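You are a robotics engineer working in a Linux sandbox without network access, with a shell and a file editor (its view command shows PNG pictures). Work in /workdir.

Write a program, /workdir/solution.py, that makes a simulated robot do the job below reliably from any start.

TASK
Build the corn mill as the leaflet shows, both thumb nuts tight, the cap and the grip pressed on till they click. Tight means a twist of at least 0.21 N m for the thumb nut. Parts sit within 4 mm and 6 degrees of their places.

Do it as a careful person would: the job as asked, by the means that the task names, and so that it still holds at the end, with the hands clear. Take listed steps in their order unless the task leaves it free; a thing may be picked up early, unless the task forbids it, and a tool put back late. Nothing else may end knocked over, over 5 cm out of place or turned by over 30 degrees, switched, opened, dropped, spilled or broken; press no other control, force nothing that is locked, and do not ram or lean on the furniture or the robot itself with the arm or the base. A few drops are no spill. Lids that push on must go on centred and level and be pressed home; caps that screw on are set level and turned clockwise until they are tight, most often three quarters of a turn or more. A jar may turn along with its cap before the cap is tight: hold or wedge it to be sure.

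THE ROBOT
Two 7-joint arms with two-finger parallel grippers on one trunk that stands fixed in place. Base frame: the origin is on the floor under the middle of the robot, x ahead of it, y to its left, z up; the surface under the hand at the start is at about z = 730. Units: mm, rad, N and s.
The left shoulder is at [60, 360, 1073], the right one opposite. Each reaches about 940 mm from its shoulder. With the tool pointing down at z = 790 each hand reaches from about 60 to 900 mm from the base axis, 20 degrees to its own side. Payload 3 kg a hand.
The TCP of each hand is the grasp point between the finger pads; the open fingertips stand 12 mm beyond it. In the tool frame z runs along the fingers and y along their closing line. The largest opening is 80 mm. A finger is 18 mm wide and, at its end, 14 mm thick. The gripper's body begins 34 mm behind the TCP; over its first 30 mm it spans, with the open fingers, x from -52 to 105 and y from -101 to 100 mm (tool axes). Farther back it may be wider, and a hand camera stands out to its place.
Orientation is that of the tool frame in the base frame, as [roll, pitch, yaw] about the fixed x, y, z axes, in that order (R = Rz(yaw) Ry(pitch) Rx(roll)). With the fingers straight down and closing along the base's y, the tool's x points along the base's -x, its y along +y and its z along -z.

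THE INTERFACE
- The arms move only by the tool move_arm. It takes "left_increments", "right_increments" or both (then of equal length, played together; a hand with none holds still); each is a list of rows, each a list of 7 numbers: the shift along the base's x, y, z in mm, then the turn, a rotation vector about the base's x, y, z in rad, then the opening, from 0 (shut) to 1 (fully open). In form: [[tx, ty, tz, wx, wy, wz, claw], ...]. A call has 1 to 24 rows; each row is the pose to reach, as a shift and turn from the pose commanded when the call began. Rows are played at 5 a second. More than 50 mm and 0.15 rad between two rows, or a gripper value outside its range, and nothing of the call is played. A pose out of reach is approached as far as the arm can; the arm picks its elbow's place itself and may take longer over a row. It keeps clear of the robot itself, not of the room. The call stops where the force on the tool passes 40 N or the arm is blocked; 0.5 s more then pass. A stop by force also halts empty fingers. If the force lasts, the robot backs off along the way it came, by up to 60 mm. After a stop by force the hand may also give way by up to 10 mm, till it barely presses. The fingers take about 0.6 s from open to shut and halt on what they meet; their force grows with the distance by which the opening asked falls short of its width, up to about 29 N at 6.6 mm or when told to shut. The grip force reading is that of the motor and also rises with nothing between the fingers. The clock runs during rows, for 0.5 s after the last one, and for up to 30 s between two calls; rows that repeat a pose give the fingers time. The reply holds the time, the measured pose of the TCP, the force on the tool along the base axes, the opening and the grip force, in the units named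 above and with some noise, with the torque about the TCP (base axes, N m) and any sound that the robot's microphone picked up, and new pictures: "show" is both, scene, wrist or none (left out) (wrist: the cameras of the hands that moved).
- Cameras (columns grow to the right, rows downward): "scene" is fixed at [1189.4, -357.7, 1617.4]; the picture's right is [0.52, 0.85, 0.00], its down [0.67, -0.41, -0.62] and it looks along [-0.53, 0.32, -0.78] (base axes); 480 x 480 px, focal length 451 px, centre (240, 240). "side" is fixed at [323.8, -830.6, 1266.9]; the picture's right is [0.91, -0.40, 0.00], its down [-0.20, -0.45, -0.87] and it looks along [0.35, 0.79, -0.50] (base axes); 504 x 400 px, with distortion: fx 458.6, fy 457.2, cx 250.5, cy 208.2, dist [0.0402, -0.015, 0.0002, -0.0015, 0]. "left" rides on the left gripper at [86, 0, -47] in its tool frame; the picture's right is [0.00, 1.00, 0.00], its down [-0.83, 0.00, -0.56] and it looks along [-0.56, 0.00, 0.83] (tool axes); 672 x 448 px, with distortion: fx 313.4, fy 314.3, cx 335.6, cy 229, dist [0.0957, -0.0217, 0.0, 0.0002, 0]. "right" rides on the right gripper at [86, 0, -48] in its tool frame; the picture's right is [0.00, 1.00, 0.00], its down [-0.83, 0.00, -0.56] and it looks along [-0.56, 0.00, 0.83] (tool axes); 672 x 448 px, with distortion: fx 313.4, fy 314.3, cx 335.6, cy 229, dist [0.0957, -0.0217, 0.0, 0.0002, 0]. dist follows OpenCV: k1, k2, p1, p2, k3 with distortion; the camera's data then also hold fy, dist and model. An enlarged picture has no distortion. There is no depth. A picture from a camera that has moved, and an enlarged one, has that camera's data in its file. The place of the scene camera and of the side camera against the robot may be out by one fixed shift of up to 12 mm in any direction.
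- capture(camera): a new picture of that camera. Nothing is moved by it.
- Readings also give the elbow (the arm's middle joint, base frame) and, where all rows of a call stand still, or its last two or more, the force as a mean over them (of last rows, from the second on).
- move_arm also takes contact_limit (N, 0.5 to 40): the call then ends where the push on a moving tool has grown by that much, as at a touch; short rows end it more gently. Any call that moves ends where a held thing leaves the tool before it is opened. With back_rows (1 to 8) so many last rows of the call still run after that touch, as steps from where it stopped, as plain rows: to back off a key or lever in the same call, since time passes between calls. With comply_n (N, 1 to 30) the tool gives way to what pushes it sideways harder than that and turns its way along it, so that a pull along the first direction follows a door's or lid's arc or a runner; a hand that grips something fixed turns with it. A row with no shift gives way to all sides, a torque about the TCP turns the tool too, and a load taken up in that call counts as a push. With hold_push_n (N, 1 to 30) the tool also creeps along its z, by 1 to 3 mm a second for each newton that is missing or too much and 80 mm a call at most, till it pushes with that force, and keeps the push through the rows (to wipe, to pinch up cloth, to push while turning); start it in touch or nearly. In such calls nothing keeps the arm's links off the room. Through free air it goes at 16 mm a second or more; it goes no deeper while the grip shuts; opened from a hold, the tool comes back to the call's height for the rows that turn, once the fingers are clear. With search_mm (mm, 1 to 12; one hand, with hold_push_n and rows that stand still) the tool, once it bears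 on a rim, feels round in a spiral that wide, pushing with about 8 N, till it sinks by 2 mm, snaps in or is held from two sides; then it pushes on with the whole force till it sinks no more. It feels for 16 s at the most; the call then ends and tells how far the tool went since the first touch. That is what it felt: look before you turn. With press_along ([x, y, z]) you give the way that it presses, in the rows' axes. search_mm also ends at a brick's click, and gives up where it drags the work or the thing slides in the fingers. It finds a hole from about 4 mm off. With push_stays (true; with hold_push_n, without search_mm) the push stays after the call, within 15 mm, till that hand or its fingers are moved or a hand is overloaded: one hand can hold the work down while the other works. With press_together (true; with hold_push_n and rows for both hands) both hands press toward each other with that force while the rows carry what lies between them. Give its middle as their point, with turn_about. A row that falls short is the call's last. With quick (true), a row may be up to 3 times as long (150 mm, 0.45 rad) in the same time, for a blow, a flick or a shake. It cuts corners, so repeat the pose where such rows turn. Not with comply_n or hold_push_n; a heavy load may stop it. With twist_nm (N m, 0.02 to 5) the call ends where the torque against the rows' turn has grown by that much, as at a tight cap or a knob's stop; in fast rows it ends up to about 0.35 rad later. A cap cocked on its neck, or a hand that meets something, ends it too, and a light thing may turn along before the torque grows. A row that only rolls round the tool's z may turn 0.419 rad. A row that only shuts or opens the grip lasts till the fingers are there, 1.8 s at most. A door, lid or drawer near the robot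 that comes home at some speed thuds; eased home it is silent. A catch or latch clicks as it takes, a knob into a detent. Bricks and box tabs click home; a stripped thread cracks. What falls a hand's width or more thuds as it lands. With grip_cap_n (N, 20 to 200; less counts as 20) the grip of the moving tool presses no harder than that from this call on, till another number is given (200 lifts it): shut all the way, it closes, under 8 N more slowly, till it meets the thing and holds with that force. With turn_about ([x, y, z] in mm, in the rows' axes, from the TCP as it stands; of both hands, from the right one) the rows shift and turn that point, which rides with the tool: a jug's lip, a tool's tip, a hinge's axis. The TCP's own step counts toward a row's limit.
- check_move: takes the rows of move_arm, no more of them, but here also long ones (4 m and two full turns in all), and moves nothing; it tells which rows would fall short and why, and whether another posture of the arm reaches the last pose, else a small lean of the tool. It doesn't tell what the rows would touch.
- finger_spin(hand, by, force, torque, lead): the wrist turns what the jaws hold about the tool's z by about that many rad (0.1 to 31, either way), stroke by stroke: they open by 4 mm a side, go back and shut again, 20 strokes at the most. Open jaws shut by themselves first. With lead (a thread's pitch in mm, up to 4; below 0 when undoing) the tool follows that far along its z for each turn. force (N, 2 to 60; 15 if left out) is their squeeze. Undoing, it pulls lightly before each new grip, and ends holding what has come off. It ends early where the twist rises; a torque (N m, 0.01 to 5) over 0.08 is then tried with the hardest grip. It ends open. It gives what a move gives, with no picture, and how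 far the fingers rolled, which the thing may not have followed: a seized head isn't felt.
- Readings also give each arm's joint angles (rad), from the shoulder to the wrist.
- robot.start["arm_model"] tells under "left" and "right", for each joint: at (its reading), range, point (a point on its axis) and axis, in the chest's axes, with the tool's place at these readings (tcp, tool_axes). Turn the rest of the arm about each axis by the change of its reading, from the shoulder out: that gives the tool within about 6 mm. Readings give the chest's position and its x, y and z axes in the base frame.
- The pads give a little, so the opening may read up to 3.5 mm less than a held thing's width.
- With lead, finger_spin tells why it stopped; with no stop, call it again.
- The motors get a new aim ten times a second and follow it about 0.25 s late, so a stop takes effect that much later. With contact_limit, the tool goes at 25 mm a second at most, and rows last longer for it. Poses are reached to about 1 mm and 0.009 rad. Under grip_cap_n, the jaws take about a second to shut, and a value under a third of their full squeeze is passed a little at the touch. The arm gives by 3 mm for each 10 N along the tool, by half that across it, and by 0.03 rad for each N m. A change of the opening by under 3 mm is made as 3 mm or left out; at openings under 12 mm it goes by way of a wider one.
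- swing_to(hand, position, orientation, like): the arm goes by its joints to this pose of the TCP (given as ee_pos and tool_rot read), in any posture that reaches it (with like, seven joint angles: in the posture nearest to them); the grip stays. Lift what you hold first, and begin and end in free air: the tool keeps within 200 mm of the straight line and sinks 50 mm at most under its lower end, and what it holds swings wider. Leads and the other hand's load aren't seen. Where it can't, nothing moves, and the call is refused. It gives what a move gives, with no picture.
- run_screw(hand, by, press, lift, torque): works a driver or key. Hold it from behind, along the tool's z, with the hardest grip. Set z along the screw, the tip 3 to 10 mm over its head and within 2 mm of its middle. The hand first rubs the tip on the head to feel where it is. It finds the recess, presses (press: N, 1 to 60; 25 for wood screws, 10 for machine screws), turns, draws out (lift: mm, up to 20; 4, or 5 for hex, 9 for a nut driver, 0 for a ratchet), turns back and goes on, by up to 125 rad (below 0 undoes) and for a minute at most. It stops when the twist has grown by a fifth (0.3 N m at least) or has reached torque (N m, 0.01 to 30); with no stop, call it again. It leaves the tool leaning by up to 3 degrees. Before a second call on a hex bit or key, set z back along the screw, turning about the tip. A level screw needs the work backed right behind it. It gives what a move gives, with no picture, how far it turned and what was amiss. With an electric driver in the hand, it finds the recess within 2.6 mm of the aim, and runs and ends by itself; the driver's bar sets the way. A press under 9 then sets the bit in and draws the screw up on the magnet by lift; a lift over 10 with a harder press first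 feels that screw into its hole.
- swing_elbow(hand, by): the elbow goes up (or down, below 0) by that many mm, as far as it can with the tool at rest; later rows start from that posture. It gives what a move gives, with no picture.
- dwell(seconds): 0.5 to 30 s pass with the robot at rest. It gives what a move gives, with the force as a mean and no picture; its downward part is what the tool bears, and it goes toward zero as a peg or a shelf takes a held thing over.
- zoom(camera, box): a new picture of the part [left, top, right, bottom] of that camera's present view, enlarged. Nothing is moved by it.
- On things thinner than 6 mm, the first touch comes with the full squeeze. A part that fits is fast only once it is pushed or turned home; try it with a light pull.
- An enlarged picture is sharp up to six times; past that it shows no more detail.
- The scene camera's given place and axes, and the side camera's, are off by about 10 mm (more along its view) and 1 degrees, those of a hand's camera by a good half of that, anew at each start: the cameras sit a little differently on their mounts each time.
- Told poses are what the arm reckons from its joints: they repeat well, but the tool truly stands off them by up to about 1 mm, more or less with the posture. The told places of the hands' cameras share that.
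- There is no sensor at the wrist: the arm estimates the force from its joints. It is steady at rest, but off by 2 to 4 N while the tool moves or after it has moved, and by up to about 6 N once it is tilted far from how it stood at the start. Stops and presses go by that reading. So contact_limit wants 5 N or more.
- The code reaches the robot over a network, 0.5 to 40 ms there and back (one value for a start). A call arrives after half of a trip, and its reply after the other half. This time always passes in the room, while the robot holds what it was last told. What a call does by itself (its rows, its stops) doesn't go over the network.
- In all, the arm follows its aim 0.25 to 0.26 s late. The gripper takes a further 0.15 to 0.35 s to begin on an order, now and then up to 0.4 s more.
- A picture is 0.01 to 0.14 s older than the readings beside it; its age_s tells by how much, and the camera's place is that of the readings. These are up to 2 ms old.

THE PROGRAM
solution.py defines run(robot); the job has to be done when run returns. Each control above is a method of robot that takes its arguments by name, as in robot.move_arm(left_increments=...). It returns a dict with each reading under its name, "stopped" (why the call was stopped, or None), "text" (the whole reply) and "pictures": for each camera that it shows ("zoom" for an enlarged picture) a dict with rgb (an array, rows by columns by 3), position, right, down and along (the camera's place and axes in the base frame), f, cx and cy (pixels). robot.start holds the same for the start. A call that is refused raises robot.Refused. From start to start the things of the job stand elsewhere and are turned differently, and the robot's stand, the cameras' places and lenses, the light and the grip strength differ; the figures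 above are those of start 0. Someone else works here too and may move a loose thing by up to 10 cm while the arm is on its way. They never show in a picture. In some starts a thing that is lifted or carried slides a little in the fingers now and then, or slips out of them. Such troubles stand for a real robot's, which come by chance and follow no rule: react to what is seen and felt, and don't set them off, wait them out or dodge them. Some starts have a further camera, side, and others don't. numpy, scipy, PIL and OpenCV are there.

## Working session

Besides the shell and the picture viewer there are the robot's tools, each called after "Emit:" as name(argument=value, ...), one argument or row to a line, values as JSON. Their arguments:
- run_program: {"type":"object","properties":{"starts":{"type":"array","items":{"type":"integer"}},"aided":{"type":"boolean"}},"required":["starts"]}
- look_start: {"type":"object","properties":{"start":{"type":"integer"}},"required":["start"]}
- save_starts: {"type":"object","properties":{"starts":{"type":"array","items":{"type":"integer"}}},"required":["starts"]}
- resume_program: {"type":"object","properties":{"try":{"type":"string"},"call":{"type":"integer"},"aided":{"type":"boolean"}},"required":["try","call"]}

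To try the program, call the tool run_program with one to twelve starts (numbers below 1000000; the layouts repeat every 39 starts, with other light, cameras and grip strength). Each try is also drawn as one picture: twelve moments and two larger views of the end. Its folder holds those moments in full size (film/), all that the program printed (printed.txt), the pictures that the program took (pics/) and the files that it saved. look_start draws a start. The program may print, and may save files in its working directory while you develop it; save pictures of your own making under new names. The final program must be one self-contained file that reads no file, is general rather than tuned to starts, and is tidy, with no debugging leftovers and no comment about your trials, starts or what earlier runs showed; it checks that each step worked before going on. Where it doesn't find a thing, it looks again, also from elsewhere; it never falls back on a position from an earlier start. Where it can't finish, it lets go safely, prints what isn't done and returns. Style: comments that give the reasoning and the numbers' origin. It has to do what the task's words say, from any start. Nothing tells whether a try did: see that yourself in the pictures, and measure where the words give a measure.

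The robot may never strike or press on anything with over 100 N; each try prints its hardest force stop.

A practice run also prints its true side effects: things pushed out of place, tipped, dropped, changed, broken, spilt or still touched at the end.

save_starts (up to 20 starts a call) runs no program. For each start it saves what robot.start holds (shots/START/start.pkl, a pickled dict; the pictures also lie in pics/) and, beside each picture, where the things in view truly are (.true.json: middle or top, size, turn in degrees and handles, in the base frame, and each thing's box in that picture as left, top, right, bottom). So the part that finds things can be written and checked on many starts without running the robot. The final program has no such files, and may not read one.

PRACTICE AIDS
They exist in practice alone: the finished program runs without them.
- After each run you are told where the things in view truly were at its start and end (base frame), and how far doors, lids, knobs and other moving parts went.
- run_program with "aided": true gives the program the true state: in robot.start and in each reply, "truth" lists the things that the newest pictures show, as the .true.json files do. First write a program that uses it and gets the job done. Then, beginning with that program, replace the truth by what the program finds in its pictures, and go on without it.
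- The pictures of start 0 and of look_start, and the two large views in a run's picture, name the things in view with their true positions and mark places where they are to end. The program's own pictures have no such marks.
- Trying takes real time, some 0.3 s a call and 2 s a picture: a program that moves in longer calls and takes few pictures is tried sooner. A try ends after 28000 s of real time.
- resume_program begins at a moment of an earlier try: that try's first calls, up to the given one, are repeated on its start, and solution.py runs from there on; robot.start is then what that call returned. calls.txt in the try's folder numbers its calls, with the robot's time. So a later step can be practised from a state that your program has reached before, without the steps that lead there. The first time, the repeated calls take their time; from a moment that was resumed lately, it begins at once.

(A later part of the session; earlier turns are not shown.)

```bash
cd /workdir && cat src/a_head.py src/c_parts.py src/f_arm.py
```

```text
import collections
import contextlib
import copy
import functools
import itertools
import re

import cv2
import numpy as np
from scipy import ndimage
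from scipy.optimize import least_squares
from scipy.spatial.transform import Rotation

# ----------------------------------------------------------------------------------------------
# Poses: 4 x 4 matrices in the base frame, in mm
# ----------------------------------------------------------------------------------------------

UP = np.array([0.0, 0.0, 1.0])
DOWN = np.diag([-1.0, 1.0, -1.0])  # the tool's axes with the fingers down, camera toward the robot


def unit(v):
    v = np.asarray(v, float)
    return v / np.maximum(np.linalg.norm(v, axis=-1, keepdims=True), 1e-12)


def rot(vector):
    return cv2.Rodrigues(np.asarray(vector, float))[0]


def rotvec(R):
    return Rotation.from_matrix(R).as_rotvec()


def rot_z(angle):
    return rot(UP * angle)


def rot_between(a, b):
    """The smallest rotation that takes direction a to direction b."""
    a, b = unit(a), unit(b)
    axis = np.cross(a, b)
    if np.linalg.norm(axis) < 1e-9 and a @ b < 0:
        axis = np.cross(a, [0.6, 0.8, 0.0]) * 1e-9
    return rot(unit(axis) * np.arctan2(np.linalg.norm(axis), a @ b))


def wrap(angle, period=2 * np.pi):
    return (angle + period / 2) % period - period / 2


def pose(p=(0, 0, 0), R=np.eye(3)):
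    T = np.eye(4)
    T[:3, :3], T[:3, 3] = R, p
    return T


def inv(T):
    return pose(-T[:3, :3].T @ T[:3, 3], T[:3, :3].T)


def apply(T, points):
    return np.asarray(points, float) @ T[:3, :3].T + T[:3, 3]


def shifted(T, by):
    return pose(T[:3, 3] + by, T[:3, :3])


def turned(T, R, about):
    """A pose rotated about a point."""
    return pose(about, R) @ pose(-np.asarray(about, float)) @ T


def heading(T):
    """The direction of a pose's x axis about the vertical."""
    return np.arctan2(T[1, 0], T[0, 0])


def tilt(T):
    """The angle between a pose's z axis and the vertical, in degrees."""
    return np.degrees(np.arccos(np.clip(T[2, 2], -1, 1)))


def tool_axes(yaw, lean=(0, 0, 0)):
    """Fingers down, turned by yaw about the vertical, then leaned by a level rotation vector."""
    return rot(lean) @ rot_z(yaw) @ DOWN


def yaw_and_lean(R):
    lean = rot_between(-UP, R[:, 2])
    level = lean.T @ R @ DOWN
    return np.arctan2(level[1, 0], level[0, 0]), rotvec(lean)


# ----------------------------------------------------------------------------------------------
# The parts and the hand, in mm. The sizes were measured in enlarged, calibrated pictures.
# ----------------------------------------------------------------------------------------------

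def bore_mouth(radius, z, at):
    """The mouth of a hole in a box: an edge to look for, with no body."""
    return Lathe("green", [(radius, z), (radius + 0.01, z, 0)], at)


def post(x):
    return [Lathe("green", [(0, 18), (10.9, 18, 0), (8, 140), (0, 140)], (x, 0)),
            Lathe("steel", [(0, 140), (4, 140), (4, 161, 0), (3, 162), (0, 162)], (x, 0))]


STUD_X, STUD_TOP, PIN_X = 108.0, 162.0, 64.0
PEG = [Lathe("green", [(0, 18), (21.9, 18), (21.9, 37, 0), (19.9, 40), (0, 40)]),
       Lathe("steel", [(0, 40), (12, 40, 0), (12, 49, 0), (9.5, 52), (0, 52)])]

SHAPES = {
    # The plate is 18 mm thick; its rounded edge shows 2 mm lower.
    "base": Shape(Box("green", (-124.8, 124.8), (-59.7, 59.7), (0, 16)), *PEG, *post(-STUD_X), *post(STUD_X)),
    "peg": Shape(*PEG), "post": Shape(*post(0)), "posts": Shape(*post(-STUD_X), *post(STUD_X)),
    "pan": Shape(Lathe("steel", [(22.6, 0), (82, 0), (82, 34), (79, 34), (79, 4), (22.6, 4)])),
    "bed": Shape(Lathe("stone", [(12.6, 0), (55, 0), (55, 22), (13, 22, 0), (6.6, 22, 0), (6.6, 12, 0), (12.6, 12, 0)]),
                 Lathe("brass", [(6.6, 22, 0), (13, 22), (13, 42), (6.6, 42)])),
    "runner": Shape(Lathe("stone", [(13.8, 0), (55, 0), (55, 22), (21.8, 22, 0), (21.8, 12, 0), (13.8, 12)]),
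                    Lathe("green", [(21.8, 22, 0), (27, 22), (27, 42), (21.8, 42)])),
    "hopper": Shape(Lathe("steel", [(29.5, 0), (31.5, 0, 0), (31.5, 17, 0), (64, 44), (64, 50), (62.4, 50),
                                    (62.4, 44.1), (29.5, 17.9)])),
    # The shaft's worm, from 40 to 80 mm, has no plain outline and is left out.
    "shaft": Shape(Lathe("steel", [(0, 0), (4.5, 0), (6, 1.5, 0), (6, 40, 0), (0, 40)]),
                   Lathe("steel", [(0, 80), (6, 80, 0), (6, 139.5, 0), (4.5, 141), (0, 141)])),
    "bridge": Shape(Box("green", (-124, 124), (-16, 16), (0, 10)), bore_mouth(10.6, 10, (0, 0)),
                    bore_mouth(4.7, 10, (-STUD_X, 0)), bore_mouth(4.7, 10, (STUD_X, 0))),
    "nut": Shape(Lathe("brass", [(4.3, 0), (8, 0), (8, 5), (14.5, 5), (14.5, 16), (4.3, 16)])),
    "bush": Shape(Lathe("red", [(6.5, 0), (10, 0), (10, 9), (15.5, 9), (15.5, 19), (6.5, 19)])),
    "crank": Shape(Lathe("green", [(6.3, 0), (14.5, 0), (14.5, 20), (6.3, 20)]),
                   Box("green", (12, 73.8), (-8.7, 8.7), (2, 11.3)),
                   Lathe("steel", [(0, 12), (5, 12), (5, 38.5, 0), (3.5, 40), (0, 40)], (PIN_X, 0))),
    "cap": Shape(Lathe("black", [(6.3, 0), (12, 0), (12, 16), (10, 18), (0, 18), (0, 10), (6.3, 10, 0)])),
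    "grip": Shape(Lathe("wood", [(5.3, 0), (12, 0), (12, 40, 0), (10, 42), (0, 42), (0, 29), (5.3, 29, 0)])),
}
BOARD = Shape(Box("cream", (-170, 170), (-440, 440), (-12, 0)))
TABLE_Z, BOARD_Z = 730.0, 742.0
COUNTER_Z = 1030.0  # the counter to the right of the table, with what stands on it
TABLE_HALF = 545.0  # from the middle of the board to the wall on the left and to the table's right edge

# The shaft's socket on the board, with the foot of the shaft as its origin.
SOCKET = Shape(Lathe("cream", [(7, 0, 0), (14, 0), (14, 26), (7, 26)]))

# One finger with its pad's face at y = 0, a little oversize: the part of a picture that it covers.
FINGER = Shape(Box("black", (-10.5, 10.5), (-1, 16), (-12, 13.5)), Box("steel", (-12, 12), (0, 34), (-40, -8)))
# For clearances: a finger at its true size; the hand's body, its camera, the box at its back, the wrist.
FINGER_POINTS = np.vstack([Box("", (-9, 9), (0, 14), (-8, 12)).surface(6, rim=True),
                           Box("", (-10, 10), (8, 28), (-34, -14)).surface(8, rim=True)])
HAND = Shape(Box("", (-24, 24), (-102, 102), (-150, -34)), Box("", (24, 106), (-18, 18), (-100, -43)),
             Box("", (-53, -24), (-20, 20), (-85, -40)),
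             Lathe("", [(0, -290), (52, -290), (47, -150), (47, -100), (30, -60), (0, -60)]))
HAND_POINTS = np.vstack([box.surface(10, rim=True) for box in HAND.solids[:3]] + [HAND.solids[3].surface(16)])


# ----------------------------------------------------------------------------------------------
# The arms
# ----------------------------------------------------------------------------------------------

class Trouble(Exception):
    """A step went otherwise than planned and has to be begun again."""


class Arm:
    def __init__(self, robot, side):
        self.robot, self.side = robot, side
        self.sign = 1 if side == "left" else -1
        start, model = robot.start, robot.start["arm_model"][side]
        chest = pose(start["chest position"], np.array(start["chest axes"], float).T)
        self.points = apply(chest, model["point"])
        self.axes = unit(model["axis"]) @ chest[:3, :3].T
        self.q_model, self.limits = np.array(model["at"]), np.array(model["range"])
        self.tool_model = chest @ pose(model["tcp"], np.array(model["tool_axes"], float).T)
        self.shoulder = self.points[0]
        self.home = pose((580, self.sign * 330, 1080), DOWN)  # high up; nearer in, the elbow would swing back and out
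        self.mount, self.white = np.eye(4), None  # of the hand camera; both come from the survey
        self.held = self.hold = None  # the name of the part in the fingers and its pose in the tool frame
        self.held_width, self.clicks = 0.0, 0
        self.read(start)
        self.opening = min(self.gap, 80.0)
        self.lens = self.view(start["pictures"][side])

    def read(self, reply):
        side = self.side
        self.T = pose(reply[side + "_ee_pos"], Rotation.from_euler("xyz", reply[side + "_tool_rot"]).as_matrix())
        self.p = self.T[:3, 3]
        self.q = np.array(reply[side + "_joint angles"])
        self.gap, self.squeeze = reply[side + "_finger_gap"], reply[side + "_gripper_force"]
        self.clicks += bool(re.search("heard:.*(snap|click)", reply.get("text", "")))
        if self.held and (self.gap < 0.4 * self.held_width or "left the tool" in (reply["stopped"] or "")):
            name, self.held = self.held, None
            raise Trouble(f"the {name} slipped out of the fingers")
        return reply

    # Kinematics

    def forward(self, q):
        """The tool's pose, and a point and the direction of each joint's axis."""
        T, points, axes = np.eye(4), [], []
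        for point, axis, turn in zip(self.points, self.axes, q - self.q_model):
            points.append(apply(T, point))
            axes.append(T[:3, :3] @ axis)
            R = rot(axis * turn)
            T = T @ pose(point - R @ point, R)
        return T @ self.tool_model, np.array(points), np.array(axes)

    def azimuth(self, p):
        return np.arctan2(p[1] - self.shoulder[1], p[0] - self.shoulder[0])

    def middle_yaw(self, p):
        """The tool's yaw at a place with the last joint in the middle of its range."""
        return self.azimuth(p) + self.sign * self.limits[6].mean()

    def wrist_yaw(self, yaw, p, within=np.pi):
        """Yaw unwrapped into the last joint's range."""
        return self.middle_yaw(p) + np.clip(wrap(yaw - self.middle_yaw(p)), -within, within)

    def upright(self, T):
        """A tool pose without its lean, and with the last joint well off its limits."""
        return pose(T[:3, 3], tool_axes(self.wrist_yaw(yaw_and_lean(T[:3, :3])[0], T[:3, 3], 2.5)))

    def solve(self, T):
        """Joint angles for a tool pose with the elbow up and all joints off their limits, or None."""
        p = T[:3, 3]
        yaw = self.wrist_yaw(yaw_and_lean(T[:3, :3])[0], p)
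        q = np.array([-self.sign * self.azimuth(p), 0.5, 0, 1.7, 0, 0.95, self.sign * (yaw - self.azimuth(p))])
        for _ in range(25):
            # The third joint stays at zero, which keeps the elbow in the arm's own plane.
            q, error = self.approach(q, T, [0, 1, 3, 4, 5, 6])
            if error < 2e-3:
                inside = (q > self.limits[:, 0] + 0.2) & (q < self.limits[:, 1] - 0.2)
                return q if inside.all() and q[3] > 0.55 else None  # the arm is straight at 0.47
        return None

    def approach(self, q, T, free):
        """The least change of the free joints that brings the tool nearer to T, and how far off it was."""
        now, points, axes = self.forward(q)
        error = np.r_[(T[:3, 3] - now[:3, 3]) / 300, rotvec(T[:3, :3] @ now[:3, :3].T)]
        J = np.c_[np.cross(axes, now[:3, 3] - points) / 300, axes].T[:, free]
        q = q.copy()
        q[free] += np.clip(J.T @ np.linalg.solve(J @ J.T + 3e-4 * np.eye(6), error), -0.4, 0.4)
        return q, np.linalg.norm(error)

    def postures(self, poses):
        """The joint angles that the arm will have along a path. It always takes the least joint
        motion, so its elbow drifts sideways when the wrist turns."""
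        q = self.q
        for T in poses:
            for _ in range(2):
                q, _ = self.approach(q, T, list(range(7)))
            yield q

    def elbow_offset(self, q):
        """How far the elbow is out of the vertical plane through the shoulder and the wrist."""
        joints = self.forward(q)[1] - self.shoulder
        return abs(joints[3] @ unit(np.cross(UP, joints[4])))

    # Motion

    def send(self, rows, **options):
        """Plays rows of (shift, turn, opening in mm). Returns the reply."""
        rows = [[float(v) for v in (*shift, *turn, opening / 80)] for shift, turn, opening in rows]
        return self.read(self.robot.move_arm(**{self.side + "_increments": rows}, **options))

    def play(self, poses, **options):
        """Plays tool poses as rows. They count from the measured pose, so repeating a move corrects it."""
        return self.send([(T[:3, 3] - self.p, rotvec(T[:3, :3] @ self.T[:3, :3].T), self.opening) for T in poses], **options)

    def path(self, *goals, step=45.0):
        """Poses through the goals in straight lines; the wrist turns the way that its range allows."""
        poses, p0, (yaw0, lean0) = [], self.p, yaw_and_lean(self.T[:3, :3])
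        by_joint = self.azimuth(p0) + self.sign * self.q[6]
        yaw0 = by_joint + wrap(yaw0 - by_joint)
        for T in goals:
            p1, (yaw1, lean1) = T[:3, 3], yaw_and_lean(T[:3, :3])
            slight = abs(wrap(yaw1 - yaw0)) < 0.4 and abs(self.azimuth(p1) - self.azimuth(p0)) < 0.25
            yaw1 = yaw0 + wrap(yaw1 - yaw0) if slight else self.wrist_yaw(yaw1, p1)
            turn = np.hypot(yaw1 - yaw0, np.linalg.norm(lean1 - lean0)) + 0.5 * abs(yaw1 - yaw0) * np.linalg.norm(lean1)
            count = int(max(np.linalg.norm(p1 - p0) / step, turn / 0.13) + 0.999)
            poses += [pose(p0 + k / count * (p1 - p0), tool_axes(yaw0 + k / count * (yaw1 - yaw0), lean0 + k / count * (lean1 - lean0)))
                      for k in range(1, count + 1)]
            p0, yaw0, lean0 = p1, yaw1, lean1
        return poses or [goals[-1]]

    def move(self, *goals, step=45.0, rest=0, **options):
        """Goes through the goals and rests there for so many rows; returns why it stopped, or None."""
        poses = self.path(*goals, step=step)
        for first in range(0, len(poses), 18):
            batch = self.path(*poses[first:first + 18], step=48.0)[:22]
            reply = self.play(batch + batch[-1:] * rest * (first + 18 >= len(poses)), **options)
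            if reply["stopped"]:
                return reply["stopped"]
            missed = inv(self.T) @ batch[-1]
            if np.linalg.norm(missed[:3, 3]) > 20 or np.linalg.norm(rotvec(missed[:3, :3])) > 0.15:
                return f"the {self.side} arm falls short"
        return None

    def roll(self, angle, opening, sink=0.0):
        """Opens or shuts the fingers, sinks, and turns the upright tool on the spot. These rows count
        from the commanded pose: corrections would pile up while the fingers hold something fixed."""
        self.opening, count = opening, int(abs(angle) / 0.41) + 1  # a row that only rolls may turn 0.419 rad
        rows = [(0 * UP, 0 * UP, opening)] + [(-sink * UP, angle * k / count * UP, opening) for k in range(not sink, count + 1)]
        stopped = self.send(rows)["stopped"]
        if stopped:
            raise Trouble(stopped)

    def straighten(self):
        """Brings the elbow back into the arm's own plane. Raising it does that with the tool at rest, but
        not while the upper arm stands upright or leans back; then the arm goes by its joints."""
        angles, q = Rotation.from_matrix(self.T[:3, :3]).as_euler("xyz"), self.solve(self.T)
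        with contextlib.suppress(self.robot.Refused):
            if q is not None and self.q[1] < 0.35:
                self.read(self.robot.swing_to(hand=self.side, position=self.p.tolist(), orientation=angles.tolist(), like=q.tolist()))
                return
        self.read(self.robot.swing_elbow(hand=self.side, by=150))

    def set_opening(self, opening, **options):
        self.opening = float(np.clip(opening, 0, 80))
        return self.play([self.T], **options)

    # Pictures

    def view(self, picture):
        return View(picture, self.mount, self.white, self.gap)

    def lens_at(self, T):
        """The camera as it would stand with the tool at T, for working out what it sees."""
        self.lens.told, self.lens.gap = T @ CAMERA, self.gap
        self.lens.set_mount(self.mount)
        return self.lens

    def capture(self):
        return self.view(self.robot.capture(camera=self.side)["pictures"][self.side])

    def zoom(self, points, margin=0.0):
        """An enlarged picture that holds the points, with a margin in mm round them."""
        lens = self.lens_at(self.T)
        pixels = lens.project(np.asarray(points, float))
        pixels = np.clip(pixels, 0, lens.size)
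        half = (pixels.max(0) - pixels.min(0)) / 2 + margin * lens.scale(np.mean(points, axis=0))
        half = np.clip((half / lens.size).max(), 1 / 12, 0.499) * lens.size  # sharp up to six times
        middle = np.clip((pixels.max(0) + pixels.min(0)) / 2, half + 0.01, lens.size - half - 0.01)
        box = [float(v) for v in (*(middle - half), *(middle + half))]
        return self.view(self.robot.zoom(camera=self.side, box=box)["pictures"]["zoom"])
```

```bash
cd /workdir && cat src/g_world.py src/h_plan.py
```

```text
# ----------------------------------------------------------------------------------------------
# The work place: finding things on it
# ----------------------------------------------------------------------------------------------

LEAFLET_WIDTH, LEAFLET_LENGTH = 420.0, 300.0
FLAT = (5, 5, 2, 1e-3, 1e-3, 0.2)  # the spread of a pose that stands level
SMALL = ("nut", "bush", "cap", "grip")
SURE = 0.55  # a fit in the survey's pictures, which are coarse, that ends the search
# Bare steel parts that have fallen over: their tilt, and the headings to try.
LYING = {"shaft": (np.pi / 2, np.radians(range(0, 180, 5))), "hopper": (0.93, np.radians(range(0, 360, 15)))}
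# The paint to look for, and the height at which it shows over the part's foot.
MARKS = {"base": ("green", 14), "bridge": ("green", 16), "runner": ("green", 34), "bed": ("stone", 18),
         "bush": ("red", 6), "crank": ("green", 10), "nut": ("brass", 8), "grip": ("wood", 12), "cap": ("black", 8)}


def kind(name):
    return name.rstrip("12")


def shape_of(name):
    return SHAPES[kind(name)]


def bearing(name, T):
    """The direction about the vertical in which a part points, or a round one leans."""
    return np.arctan2(T[1, 2], T[0, 2]) if shape_of(name).round else heading(T)


def tipped_to(name, T, degrees):
    """The pose with another tilt, in the same direction."""
    return turned(T, rot(unit(np.cross(UP, T[:3, 2])) * np.radians(degrees - tilt(T))), apply(T, shape_of(name).middle))


def is_reversed(name, T, view):
    """The cap, the grip and the shaft have nearly the same outline end for end. Tells whether the
    picture shows the dark bore, or the worm, at the other end than the pose has it."""
    shape = shape_of(name)
    sight = unit(apply(inv(T), view.eye) - shape.middle)
    if name in ("cap", "grip") and abs(sight[2]) > 0.4:
        t, z = np.linspace(0, 2 * np.pi, 24), 2 * shape.middle[2] * (sight[2] > 0)
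        rings = apply(T, [np.c_[r * np.cos(t), r * np.sin(t), 0 * t + z] for r in (3.0, 8.3)])
        inner, outer = np.median(sample(view.smooth, view.project(rings)).mean(2), axis=1)
        return (inner < 0.75 * outer) == (sight[2] > 0)
    if name == "shaft" and tilt(T) > 45:
        across = unit(np.cross(sight, UP))
        lines = apply(T, [np.outer(np.arange(42, 99.5, 0.5), UP) + side * across for side in range(-8, 9, 2)])
        rough = abs(np.diff(sample(view.smooth, view.project(lines)).mean(2), axis=1))
        return rough[:, -34:].mean() > rough[:, :34].mean()
    return False


def fit_leaflet(places):
    """The leaflet as a slab: the plane, leaning back, that holds most of the matched features."""
    places = places[(places[:, 2] > BOARD_Z + 25) & (places[:, 2] < 1020) & (places[:, 0] > 700)]
    best, chance = [], np.random.default_rng(0)
    for _ in range(400 if len(places) > 20 else 0):
        a, b, c = places[chance.choice(len(places), 3, replace=False)]
        normal = unit(np.cross(b - a, c - a))
        near = places[abs((places - a) @ normal) < 3]
        if 0.2 < abs(normal[2]) < 0.8 and len(near) > len(best):
            best = near
    if len(best) < 20:
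        return None
    middle = best.mean(0)
    normal = np.linalg.svd(best - middle, full_matrices=False)[2][2]
    normal *= np.sign(normal[2])
    level = unit(np.cross(UP, normal))
    rising = np.cross(normal, level)
    T = pose(middle - rising * (middle[2] - TABLE_Z) / rising[2], np.c_[level, rising, normal])
    # Only a part of its width may have been seen: the slab covers every place that it can then have.
    low, high = np.percentile((best - middle) @ level, (1, 99))
    sides = min(low, high + 15 - LEAFLET_WIDTH), max(high, low - 15 + LEAFLET_WIDTH)
    return Shape(Box("paper", sides, (0, LEAFLET_LENGTH), (-260, 0))), T  # solid to the back, with its stand


class World:
    """The last known poses of the board, the leaflet and the parts."""

    def __init__(self):
        self.board = None
        self.fixtures = []  # (shape, pose) of the leaflet and the shaft's socket
        self.poses = {}
        self.built = ["base"]
        self.absent = []  # (name, place) where a close look did not find a part

    def things(self, *but):
        return [(shape_of(name), T) for name, T in self.poses.items() if name not in but] + self.fixtures

    def move_mill(self, T):
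        """Puts the base at T, and with it all that is built."""
        change = T @ np.linalg.inv(self.poses["base"])  # exact, or rounding errors would grow with each move
        for name in self.built:
            self.poses[name] = change @ self.poses[name]

    def ground(self, points, margin=0.0):
        """The height of the board, less a margin along its edges, or the table under the points."""
        if self.board is None:
            return np.full(len(points), BOARD_Z)
        over = (abs(apply(inv(self.board), points)[:, :2]) < BOARD.solids[0].high[:2] - margin).all(1)
        return np.where(over, BOARD_Z, TABLE_Z)

    @staticmethod
    def room(points, things, within=100.0):
        """The distances of the points from each of the things, as far as these are near enough to matter."""
        distances = np.full((len(things), len(points)), 200.0)
        squares = (points ** 2).sum(1)
        for row, (shape, T) in zip(distances, things):
            middle = apply(T, shape.middle)
            near = squares - 2 * points @ middle + middle @ middle < (shape.radius + within) ** 2
            if near.any():
                row[near] = shape.distance((points[near] - T[:3, 3]) @ T[:3, :3])
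        return distances

    def resting(self, shape, R, xy, level=None):
        """The pose of a shape that is let down over a place till it touches the ground, or a level."""
        T = pose(np.r_[xy[:2], 0] - R @ shape.middle, R)
        points = apply(T, shape.hull)
        return shifted(T, UP * ((level or self.ground(points)) - points[:, 2]).max())

    def level(self, name):
        """The height of what bears a part, or None where that is the ground."""
        points = apply(self.poses[name], shape_of(name).hull)
        return points[:, 2].min() if (points[:, 2] - self.ground(points)).min() > 6 else None

    def grounded(self, name, T, eye):
        """A pose measured in one picture, mended by what the ground allows: a part on it stands exactly
        upright or lies exactly level, and one that seems sunk into it is really nearer to the camera."""
        for degrees, within in ((0, 4), (90, 6), (180, 6)):
            if abs(tilt(T) - degrees) < within and name != "shaft":  # which leans in its socket
                T = tipped_to(name, T, degrees)
        points, sight = apply(T, shape_of(name).hull), unit(eye - T[:3, 3])
        sunk = (self.ground(points, 5.0) - points[:, 2]).max()
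        return shifted(T, sight / max(sight[2], 0.5) * np.clip(sunk - 0.5, 0, 10))

    def patches(self, name, views, count):
        """The places, seen from above, that look most like a part's painted outline: (xy, heading)."""
        shape, (colour, height) = shape_of(name), MARKS[kind(name)]
        x, y = np.meshgrid(np.arange(280, 1040, 2.0), np.arange(-640, 720, 2.0), indexing="ij")
        grid = np.stack([x, y, 0 * x + BOARD_Z + height], -1)
        total, seen = np.zeros(x.shape), np.zeros(x.shape)
        for view in views:
            pixels = view.project(grid)
            shown = view.shows(pixels, view.free & view.uncovered(self.things(name)))
            total += view.paint(colour, pixels) * shown
            seen += shown
        painted = (total / (seen + 0.3)).astype(np.float32)
        if self.board is not None:
            painted *= abs(y - self.board[1, 3]) < TABLE_HALF
        half, scores = int(shape.radius / 2) + 7, []
        headings = [0.0] if shape.round else np.arange(0, 2 * np.pi if name == "crank" else np.pi, np.pi / 24)
        for turn in headings:
            inner = np.zeros((2 * half + 1,) * 2, np.uint8)
            for solid in shape.solids:
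                outline = ((solid.hull - shape.middle) @ rot_z(turn).T)[:, 1::-1] / 2 + half
                if solid.colour == colour:
                    cv2.fillConvexPoly(inner, cv2.convexHull(np.round(outline).astype(np.int32)), 1)
            outer = cv2.dilate(inner, np.ones((13, 13))) - cv2.dilate(inner, np.ones((5, 5)))
            scores.append(cv2.filter2D(painted, -1, inner / inner.sum() - 0.7 * outer / outer.sum()))
        best, turns = np.max(scores, axis=0), np.argmax(scores, axis=0)
        peaks = np.argwhere((best == ndimage.maximum_filter(best, 15)) & (best > max(0.1, 0.4 * best.max())))
        peaks = sorted(map(tuple, peaks), key=lambda cell: -best[cell])[:count]
        return [(grid[cell][:2], headings[turns[cell]]) for cell in peaks]

    def outlines(self, name, views, count, lying=False):
        """The places where the edges of a bare steel part, which has no paint to go by, show best."""
        shape, others, found = shape_of(name), self.things(name), []
        for x, y in itertools.product(range(-240, 241, 120), range(-480, 481, 120)):
            xy = apply(self.board, (x, y, 0))
            shifts = square(60, 3.0)
            shifts = shifts[self.room(xy + shifts + 8 * UP, others).min(0) > shape.hull[:, 0].max() / 2]
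            if lying:
                angle, turns = LYING[name]
                starts = [self.resting(shape, rot_z(turn) @ rot((0, angle, 0)), xy) for turn in turns]
            else:
                leans = [np.zeros(3)]
                if name == "hopper":  # it may hang over an edge of the board, and then leans outward
                    leans += [0.33 * np.cross(UP, out) for out in np.r_[np.eye(3)[:2], -np.eye(3)[:2]]
                              if abs(out[:2] @ (x, y) - abs(out[:2]) @ BOARD.solids[0].high[:2]) < 90]
                starts = [pose(np.r_[xy[:2], BOARD_Z + shape.middle[2] - 9 * np.linalg.norm(lean)], rot(lean))
                          @ pose(-shape.middle) for lean in leans]
            found += [slide(shape, T, views, others, shifts) for T in starts if len(shifts)]
        found.sort(key=lambda pair: -pair[1])
        return [(apply(T, shape.middle)[:2], bearing(name, T)) for T, _ in found[:count]]

    @staticmethod
    def attitudes(name, turn):
        """The ways in which a part may lie, in groups, the usual first."""
        def tipped(angle, count):
            return [rot(rot_z(turn + 2 * np.pi * k / count)[:, 1] * angle) @ rot_z(turn) for k in range(count)]
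        yield [rot_z(turn)]
        if name not in ("base", "shaft"):
            yield tipped(0.28, 8)
        if kind(name) in SMALL:
            yield tipped(np.pi / 2, 16) + tipped(0.95, 12)
            yield tipped(np.pi, 1)
        elif name == "crank":
            yield [rot_z(turn + off) @ rot((side, 0, 0)) for side in (np.pi / 2, -np.pi / 2) for off in (-0.15, 0, 0.15)]
        elif name in LYING:
            yield tipped(LYING[name][0], 1)

    def lie(self, name, views, enough, xy, turn, level=None):
        """The pose of a loose part near a place that fits the pictures best, and its quality."""
        shape, others, best = shape_of(name), self.things(name), (None, -1.0)
        shifts = square(9, 1.5) if level is None else square(30, 2.0)
        for group in self.attitudes(name, turn):
            starts = [self.resting(shape, R, xy, level) for R in group]
            if name == "bridge":  # it lies on two rests, 8 mm high
                starts += [shifted(T, 8 * UP) for T in starts]
            starts = sorted((slide(shape, T, views, others, shifts) for T in starts), key=lambda pair: -pair[1])
            spread = FLAT if abs(group[0][2, 2]) > 0.99 and name != "shaft" else (5, 5, 3, 0.2, 0.2, 0.2)
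            found = best_fit(shape, [T for T, _ in starts[:4]], views, others, reach=4.0, spread=spread)
            # A tilted pose has more freedom to fit, so it has to fit clearly better.
            best = found if found[1] > best[1] + 0.04 else best
            if best[1] > enough:
                break
        return best

    def places(self, name, views, in_mill):
        """Where a part may be, the likeliest first. in_mill lists poses in which it may have stuck there."""
        yield from (self.patches if kind(name) in MARKS else self.outlines)(name, views, 3)
        yield from ((apply(T, shape_of(name).middle), heading(T), T[2, 3]) for T in in_mill)
        if name in LYING:
            yield from self.outlines(name, views, 3, lying=True)

    def in_view(self, name, T, views):
        """From 0 to 1: how far the pictures can tell of a part at T. Two clear views of it make 1."""
        return min(sum(share_shown(view, shape_of(name), T, self.things(name)) for view in views), 1.0)

    def find(self, name, views, in_mill=()):
        """Looks for a loose part anywhere in the pictures and notes its pose. Returns the fit's quality."""
        best = (None, 0.0)
        for place in self.places(name, views, in_mill):
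            T, seen = self.lie(name, views, SURE, *place)
            doubts = sum(kind(other) == kind(name) and np.linalg.norm(at - T[:3, 3]) < 15 for other, at in self.absent)
            best = max(best, (T, seen * self.in_view(name, T, views) * 0.8 ** doubts), key=lambda pair: pair[1])
            if best[1] > SURE:
                break
        T, seen = best
        if seen > 0.25:  # from so far off, heights are good to about 4 mm only
            sunk = self.ground(T[None, :3, 3])[0] - T[2, 3]
            self.poses[name] = shifted(T, UP * max(sunk, 0) * (tilt(T) < 4))
        return seen

    def confirm(self, name, views):
        """Forgets a loose part if the pictures show its place without it."""
        shape, T = shape_of(name), self.poses[name]
        if self.in_view(name, T, views) == 1:
            if best_fit(shape, [T], views, self.things(name), spread=(2, 2, 1, 0.02, 0.02, 0.03))[1] < SURE:
                del self.poses[name]

    def follow_mill(self, views):
        """Finds the mill again within 11 cm and 30 degrees of its last place. Returns the fit's quality."""
        shape, old, found = SHAPES["base"], self.poses["base"], []
        for turn in np.radians(np.arange(-30, 31, 5)):
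            self.move_mill(old @ pose(R=rot_z(turn)))
            found.append(slide(shape, self.poses["base"], views, self.things("base"), square(111, 3.0)))
        self.move_mill(max(found, key=lambda pair: pair[1])[0])
        T, seen = best_fit(shape, [self.poses["base"]], views, self.things("base"), reach=4.0, spread=(5, 5, 0.3, 1e-4, 1e-4, 0.1))
        self.move_mill(T if seen > 0.35 else old)
        return seen

    def find_board(self, views):
        """The board lies square to the robot or nearly, with the mill base near its middle."""
        T = pose(np.r_[self.poses["base"][:2, 3], BOARD_Z])
        T, _ = slide(BOARD, T, views, self.things(), square(120, 3.0))
        self.board = fit(BOARD, T, views, self.things(), reach=8.0, spread=(20, 20, 1, 1e-3, 1e-3, 0.1))


# ----------------------------------------------------------------------------------------------
# Planning: how to hold a part and which way to go, clear of everything that was seen
# ----------------------------------------------------------------------------------------------

# Where each part is pinched: the width there, that place's x and y on the part (the pan and the
# hopper are too wide for the jaws and are taken by the wall), and how far down the fingertips go.
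# Those of the bridge stay high, since the shaft comes up through it toward the palm.
PINCH = {"pan": (3, 0, 79.5, 10), "bed": (26, 0, 0, 24), "runner": (54, 0, 0, 24), "hopper": (2, 0, 62, 44.2),
         "shaft": (12, 0, 0, 116), "bridge": (32, 0, 0, 3), "nut": (28.6, 0, 0, 4), "bush": (31, 0, 0, 9.5),
         "crank": (29, 0, 0, 3), "cap": (24, 0, 0, 4), "grip": (24, 0, 0, 20)}
BY_THE_WALL = ("pan", "hopper")
PITCHES = np.radians([12, 24, 36, 45, 54, 63, 76, 90, 104, 117, 126, 135, 144])
SPARE = 22.0  # by how much the jaws open wider than the part
ROOM = 18.0  # the clearance wanted on the way
STEEPEST = 1.15  # rad: how far the tool may lean
LEAN_COST = (0.8, 1.8)  # for each rad, in taking a part and in placing it
CEILING = 1110.0

# T is the tool's pose in the part's frame while it holds the part, taking that in which it closes on it.
Grasp = collections.namedtuple("Grasp", "T taking width cost")
Plan = collections.namedtuple("Plan", "cost name arm grasp pick place")


def pinches(name, T, aside):
    """The places to pinch a part at: the pose of the pads' middle, the width there, and a cost.
    A part that is only to be laid aside offers more of them."""
    fallen, top = tilt(T) > 30, shape_of(name).hull[:, 2].max()
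    places = [(*PINCH[kind(name)], turn, 0) for turn in ((0, np.pi) if name in ("crank", *BY_THE_WALL) else (0,))]
    if aside and name == "crank":  # by its pin
        places += [(10, PIN_X, 0, 14, turn, 0.5) for turn in np.arange(8) * np.pi / 4]
    if aside and name == "bridge":  # off its middle, where it weighs on the pads' friction
        places += [(32, x, 0, 3, 0, abs(x) / 15) for x in (-20, 20, -35, 35, -48, 48)]
    pitches = [0] if name in BY_THE_WALL and tilt(T) < 10 else [0, *PITCHES, *-PITCHES]
    for (width, x, y, tips, turn, cost), pitch in itertools.product(places, pitches):
        # The pad's foremost corner reaches to tips, or nearly to the top of a part that is taken from its foot's side.
        corner = 8 * abs(np.cos(pitch)) + 9 * abs(np.sin(pitch))
        height = tips + corner if abs(pitch) < 1.6 else top - 1.5 - corner
        yield pose((x, y, height), tool_axes(turn) @ rot((0, pitch, 0))), width, cost
    if fallen and aside and kind(name) in SMALL:  # end to end
        for turn in (np.pi / 2, -np.pi / 2):
            yield pose((0, 0, top / 2), rot((0, np.pi / 2, 0)) @ tool_axes(turn)), top, 0.3


def grasps(name, T, goal):
    """All ways to hold a part. On a lying one the fingers may have to stay back, to keep off the ground.
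    A bridge beyond the upright tool's reach is taken with the tool rolled, and settles in the fingers."""
    aside = goal[2, 3] < BOARD_Z + 10
    rolls = np.radians([0, 5, -5, 8, -8, 11, -11, 13, -13] if name == "bridge" and aside else [0])
    for (pads, width, cost), roll in itertools.product(pinches(name, T, aside), rolls):
        for back in (0, 3, 7) if tilt(T) > 30 else (12 * abs(roll),):
            tool = backed(pads, 4 + back)  # the pads' middle is 4 mm beyond the TCP
            yield Grasp(tool, turned(tool, rot((roll, 0, 0)), pads[:3, 3]), width, cost + back / 5)


def spins(name, T, count=24):
    """The poses in which a part looks the same as in T."""
    if name == "crank":
        return [T]
    if name == "bridge":
        return [T, T @ pose(R=rot_z(np.pi))]
    steepest = np.arctan2(T[2, 1], T[2, 0])  # starting from here, one of them has a level closing line
    return [T @ pose(R=rot_z(steepest + 2 * np.pi * k / count)) for k in range(count)]


def nearest_spin(name, T, like):
    """Of the poses in which a part looks the same as in T, the one that is most like another."""
    if shape_of(name).round:
        return pose(T[:3, 3], rot_between(like[:3, 2], T[:3, 2]) @ like[:3, :3])
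    return max(spins(name, T), key=lambda spin: spin[:3, 0] @ like[:3, 0])


def backed(T, distance):
    return T @ pose((0, 0, -distance))


def leaning(tool):
    return np.arccos(np.clip(-tool[..., 2, 2], -1, 1))


def raised(T, height):
    return shifted(T, UP * max(height - T[2, 3], 0))


def finger_points(gap):
    points = FINGER_POINTS + (0, gap / 2, 0)
    return np.vstack([points, points * (-1, -1, 1)])


class Planner:
    def __init__(self, world, arms, margin=0.0):
        self.world, self.arms = world, arms
        self.margin = margin  # the room to spare round the things, in taking a part
        self.shunned = []  # (arm, tool pose) of plans that went wrong

    def gaps(self, arm, points, *but, radii=0.0, margin=0.0):
        """The least distance of the points from each thing, the parked hand, the ground and the room's sides."""
        world = self.world
        things = world.things(*but) + [(HAND, other.home) for other in self.arms if other is not arm]
        side = points[:, 1] - world.board[1, 3]
        counter = np.maximum(TABLE_HALF + 20 + side, points[:, 2] - COUNTER_Z)
        rows = np.vstack([world.room(points, things, 35 + 1.5 * np.max(radii)) - margin,
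                          points[:, 2] - world.ground(points), TABLE_HALF + 8 - side, counter])
        return (rows - radii).min(1)

    def link_gaps(self, arm, q, *but):
        """The same for the elbow, the forearm and the wrist, as balls."""
        _, joints, axes = arm.forward(q)
        balls = np.r_[np.linspace(joints[3], joints[4], 6), [joints[5] + s * 45 * axes[5] for s in (-1, 1)]]
        return self.gaps(arm, balls, *but, radii=np.r_[100, 82, 66, 60, 60, 54, 54, 54])

    def cost(self, arm, name, part, grasp, placing):
        """How tight it is for the open hand to come to a part, or to leave it upward; infinite where it cannot."""
        T = part @ (grasp.T if placing else grasp.taking)
        way, margin = (UP, 0.0) if placing else (-T[:3, 2], self.margin)
        if leaning(T) > STEEPEST or (HAND_POINTS @ T[2, :3]).min() + T[2, 3] < TABLE_Z:
            return np.inf
        hand, fingers = apply(T, HAND_POINTS), apply(T, finger_points(grasp.width + SPARE))
        own = shape_of(name).distance(apply(inv(part), hand)).min()
        # The fingers' place is known best, so a millimetre counts double for them.
        gaps = np.r_[own, self.gaps(arm, np.r_[hand, hand + 40 * way], name, margin=margin) - 2,
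                     2 * self.gaps(arm, np.r_[fingers, fingers + 20 * way], name, margin=margin / 2)]
        q = arm.solve(T) if gaps.min() > 0.3 else None
        if q is None or arm.solve(shifted(T, 50 * way)) is None:
            return np.inf
        links = self.link_gaps(arm, q, name)
        if links.min() < 5:
            return np.inf
        twist = wrap(yaw_and_lean(T[:3, :3])[0] - arm.azimuth(T[:3, 3]))
        failures = sum(other is arm and np.linalg.norm((P - T)[:3] / (0.5, 0.5, 0.5, 40)) < 1 for other, P in self.shunned)
        return (np.exp(-gaps / 7).sum() + np.exp(-links / 20).sum() + np.exp((0.72 - q[3]) / 0.12)
                + 0.03 * twist ** 2 + 2 * failures + LEAN_COST[placing] * leaning(T))

    def best_spin(self, arm, name, parts, grasp, placing):
        return min(((self.cost(arm, name, part, grasp, placing), part) for part in parts), key=lambda pair: pair[0])

    def plans(self, name, T, goals):
        """For each goal, the arm and the grasp that suit a part best both at T and there, or None."""
        picks, starts = {}, spins(name, T)
        for goal in goals:
            ends, candidates, best = spins(name, goal), [], None
            for grasp in grasps(name, T, goal):
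                leans = leaning(np.array(starts) @ grasp.taking).min(), leaning(np.array(ends) @ grasp.T).min()
                for arm in self.arms if max(leans) < STEEPEST else ():
                    cost = grasp.cost + max(0, -arm.sign * (T[1, 3] - goal[1, 3])) / 200  # rather not across the mill
                    candidates.append((cost + np.dot(LEAN_COST, leans), cost, arm, grasp))
            for least, cost, arm, grasp in sorted(candidates, key=lambda candidate: candidate[0]):
                if best and least + 0.4 > best.cost:
                    break
                key = arm.side, grasp.taking.tobytes()
                if key not in picks:
                    picks[key] = self.best_spin(arm, name, starts, grasp, False)
                picking, pick = picks[key]
                if cost + picking < (best.cost if best else np.inf):
                    placing, place = self.best_spin(arm, name, ends, grasp, True)
                    if cost + picking + placing < (best.cost if best else np.inf):
                        best = Plan(cost + picking + placing, name, arm, grasp, pick, place)
            yield best

    def plan(self, name, T, goal):
        return next(self.plans(name, T, [goal]))

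    def spots(self, name):
        """Free places for a part on the table in front of the board, the best first: the pose in which
        it is let go, and the one into which it then falls. Close over the ground the hand can tip
        a part by 75 degrees only, and its weight has to do the rest of a quarter turn."""
        world, shape = self.world, shape_of(name)
        ways = [(0, 0)]
        if tilt(world.poses[name]) > 30:
            ways += [(0.3, 0), (-0.3, 0)] if name == "crank" else [(0.3, 0), (np.pi / 2, np.pi / 2), (np.pi / 2 + 0.3, np.pi / 2)]
        if name == "shaft":  # it does not stand by itself
            ways = [(np.pi / 2, np.pi / 2)]
        for tips in ways:
            found = []
            for x, y, turn in itertools.product((-215, -250, -285), range(-300, 301, 50), range(2, 10 if tips[0] else 3)):
                T, settled = (world.resting(shape, rot_z(turn * np.pi / 4) @ rot((tip, 0, 0)), apply(world.board, (x, y, 0)))
                              for tip in tips)
                room = world.room(apply(T, shape.hull), world.things(name)).min()
                if room > 30 and T[0, 3] > 370:  # nearer to the trunk the arms are cramped
                    far = np.linalg.norm(T[:2, 3] - world.poses[name][:2, 3])
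                    found.append((far / 5 - min(room, 90), T, settled))
            for _, T, settled in sorted(found, key=lambda entry: entry[0])[:40 if tips[0] else 8]:
                yield T, settled

    def room(self, arm, T):
        """The clearance of a hand at a pose, with what it holds."""
        points = [HAND_POINTS, finger_points(arm.opening or arm.gap)]
        if arm.held:
            points.append(apply(arm.hold, np.r_[shape_of(arm.held).hull, shape_of(arm.held).skin]))
        points = apply(T, np.vstack(points))
        # Any loose part may have been moved into the way unseen; the hopper is 50 mm high.
        return min(self.gaps(arm, points, arm.held).min(), points[:, 2].min() - BOARD_Z - 40)

    def clear(self, arm, T):
        """The lowest pose over T that has room, or else the one that has most."""
        best = (-np.inf, T)
        for height in np.arange(T[2, 3], max(CEILING, T[2, 3] + 1), 12.0):
            room = self.room(arm, raised(T, height))
            if room > best[0] + 1:
                best = (room, raised(T, height))
            if room > ROOM:
                break
        return best[1]

    def route(self, arm, goal):
        """Poses to go through: straight up till the hand is clear, across as low as can be, straight down."""
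        start, end = self.clear(arm, arm.T), self.clear(arm, goal)
        wanted = min(ROOM, self.room(arm, start), self.room(arm, end)) - 2
        best = (-np.inf, None)
        for height in [0, *np.arange(min(start[2, 3], end[2, 3]) + 40, CEILING, 40.0)]:
            A, B = raised(start, height), raised(end, height)
            # Near the wall or the leaflet the hand may have to turn elsewhere than all along the way.
            inner = np.r_[0.5 * (A + B)[:2, 3] * (0.9, 0.7), max(A[2, 3], B[2, 3])]
            for via in ([], [pose(inner, rot_z(arm.azimuth(inner) - arm.azimuth(T[:3, 3])) @ T[:3, :3]) for T in (A, B)]):
                way = [A, *via, B]
                room = min(self.room(arm, T) for T in [A, *arm.path(*way, step=25.0)[len(arm.path(A, step=25.0)):]])
                if room > best[0] + 1:
                    best = (room, way)
                if room > wanted:
                    return [*way, goal]
        return [*best[1], goal]
```

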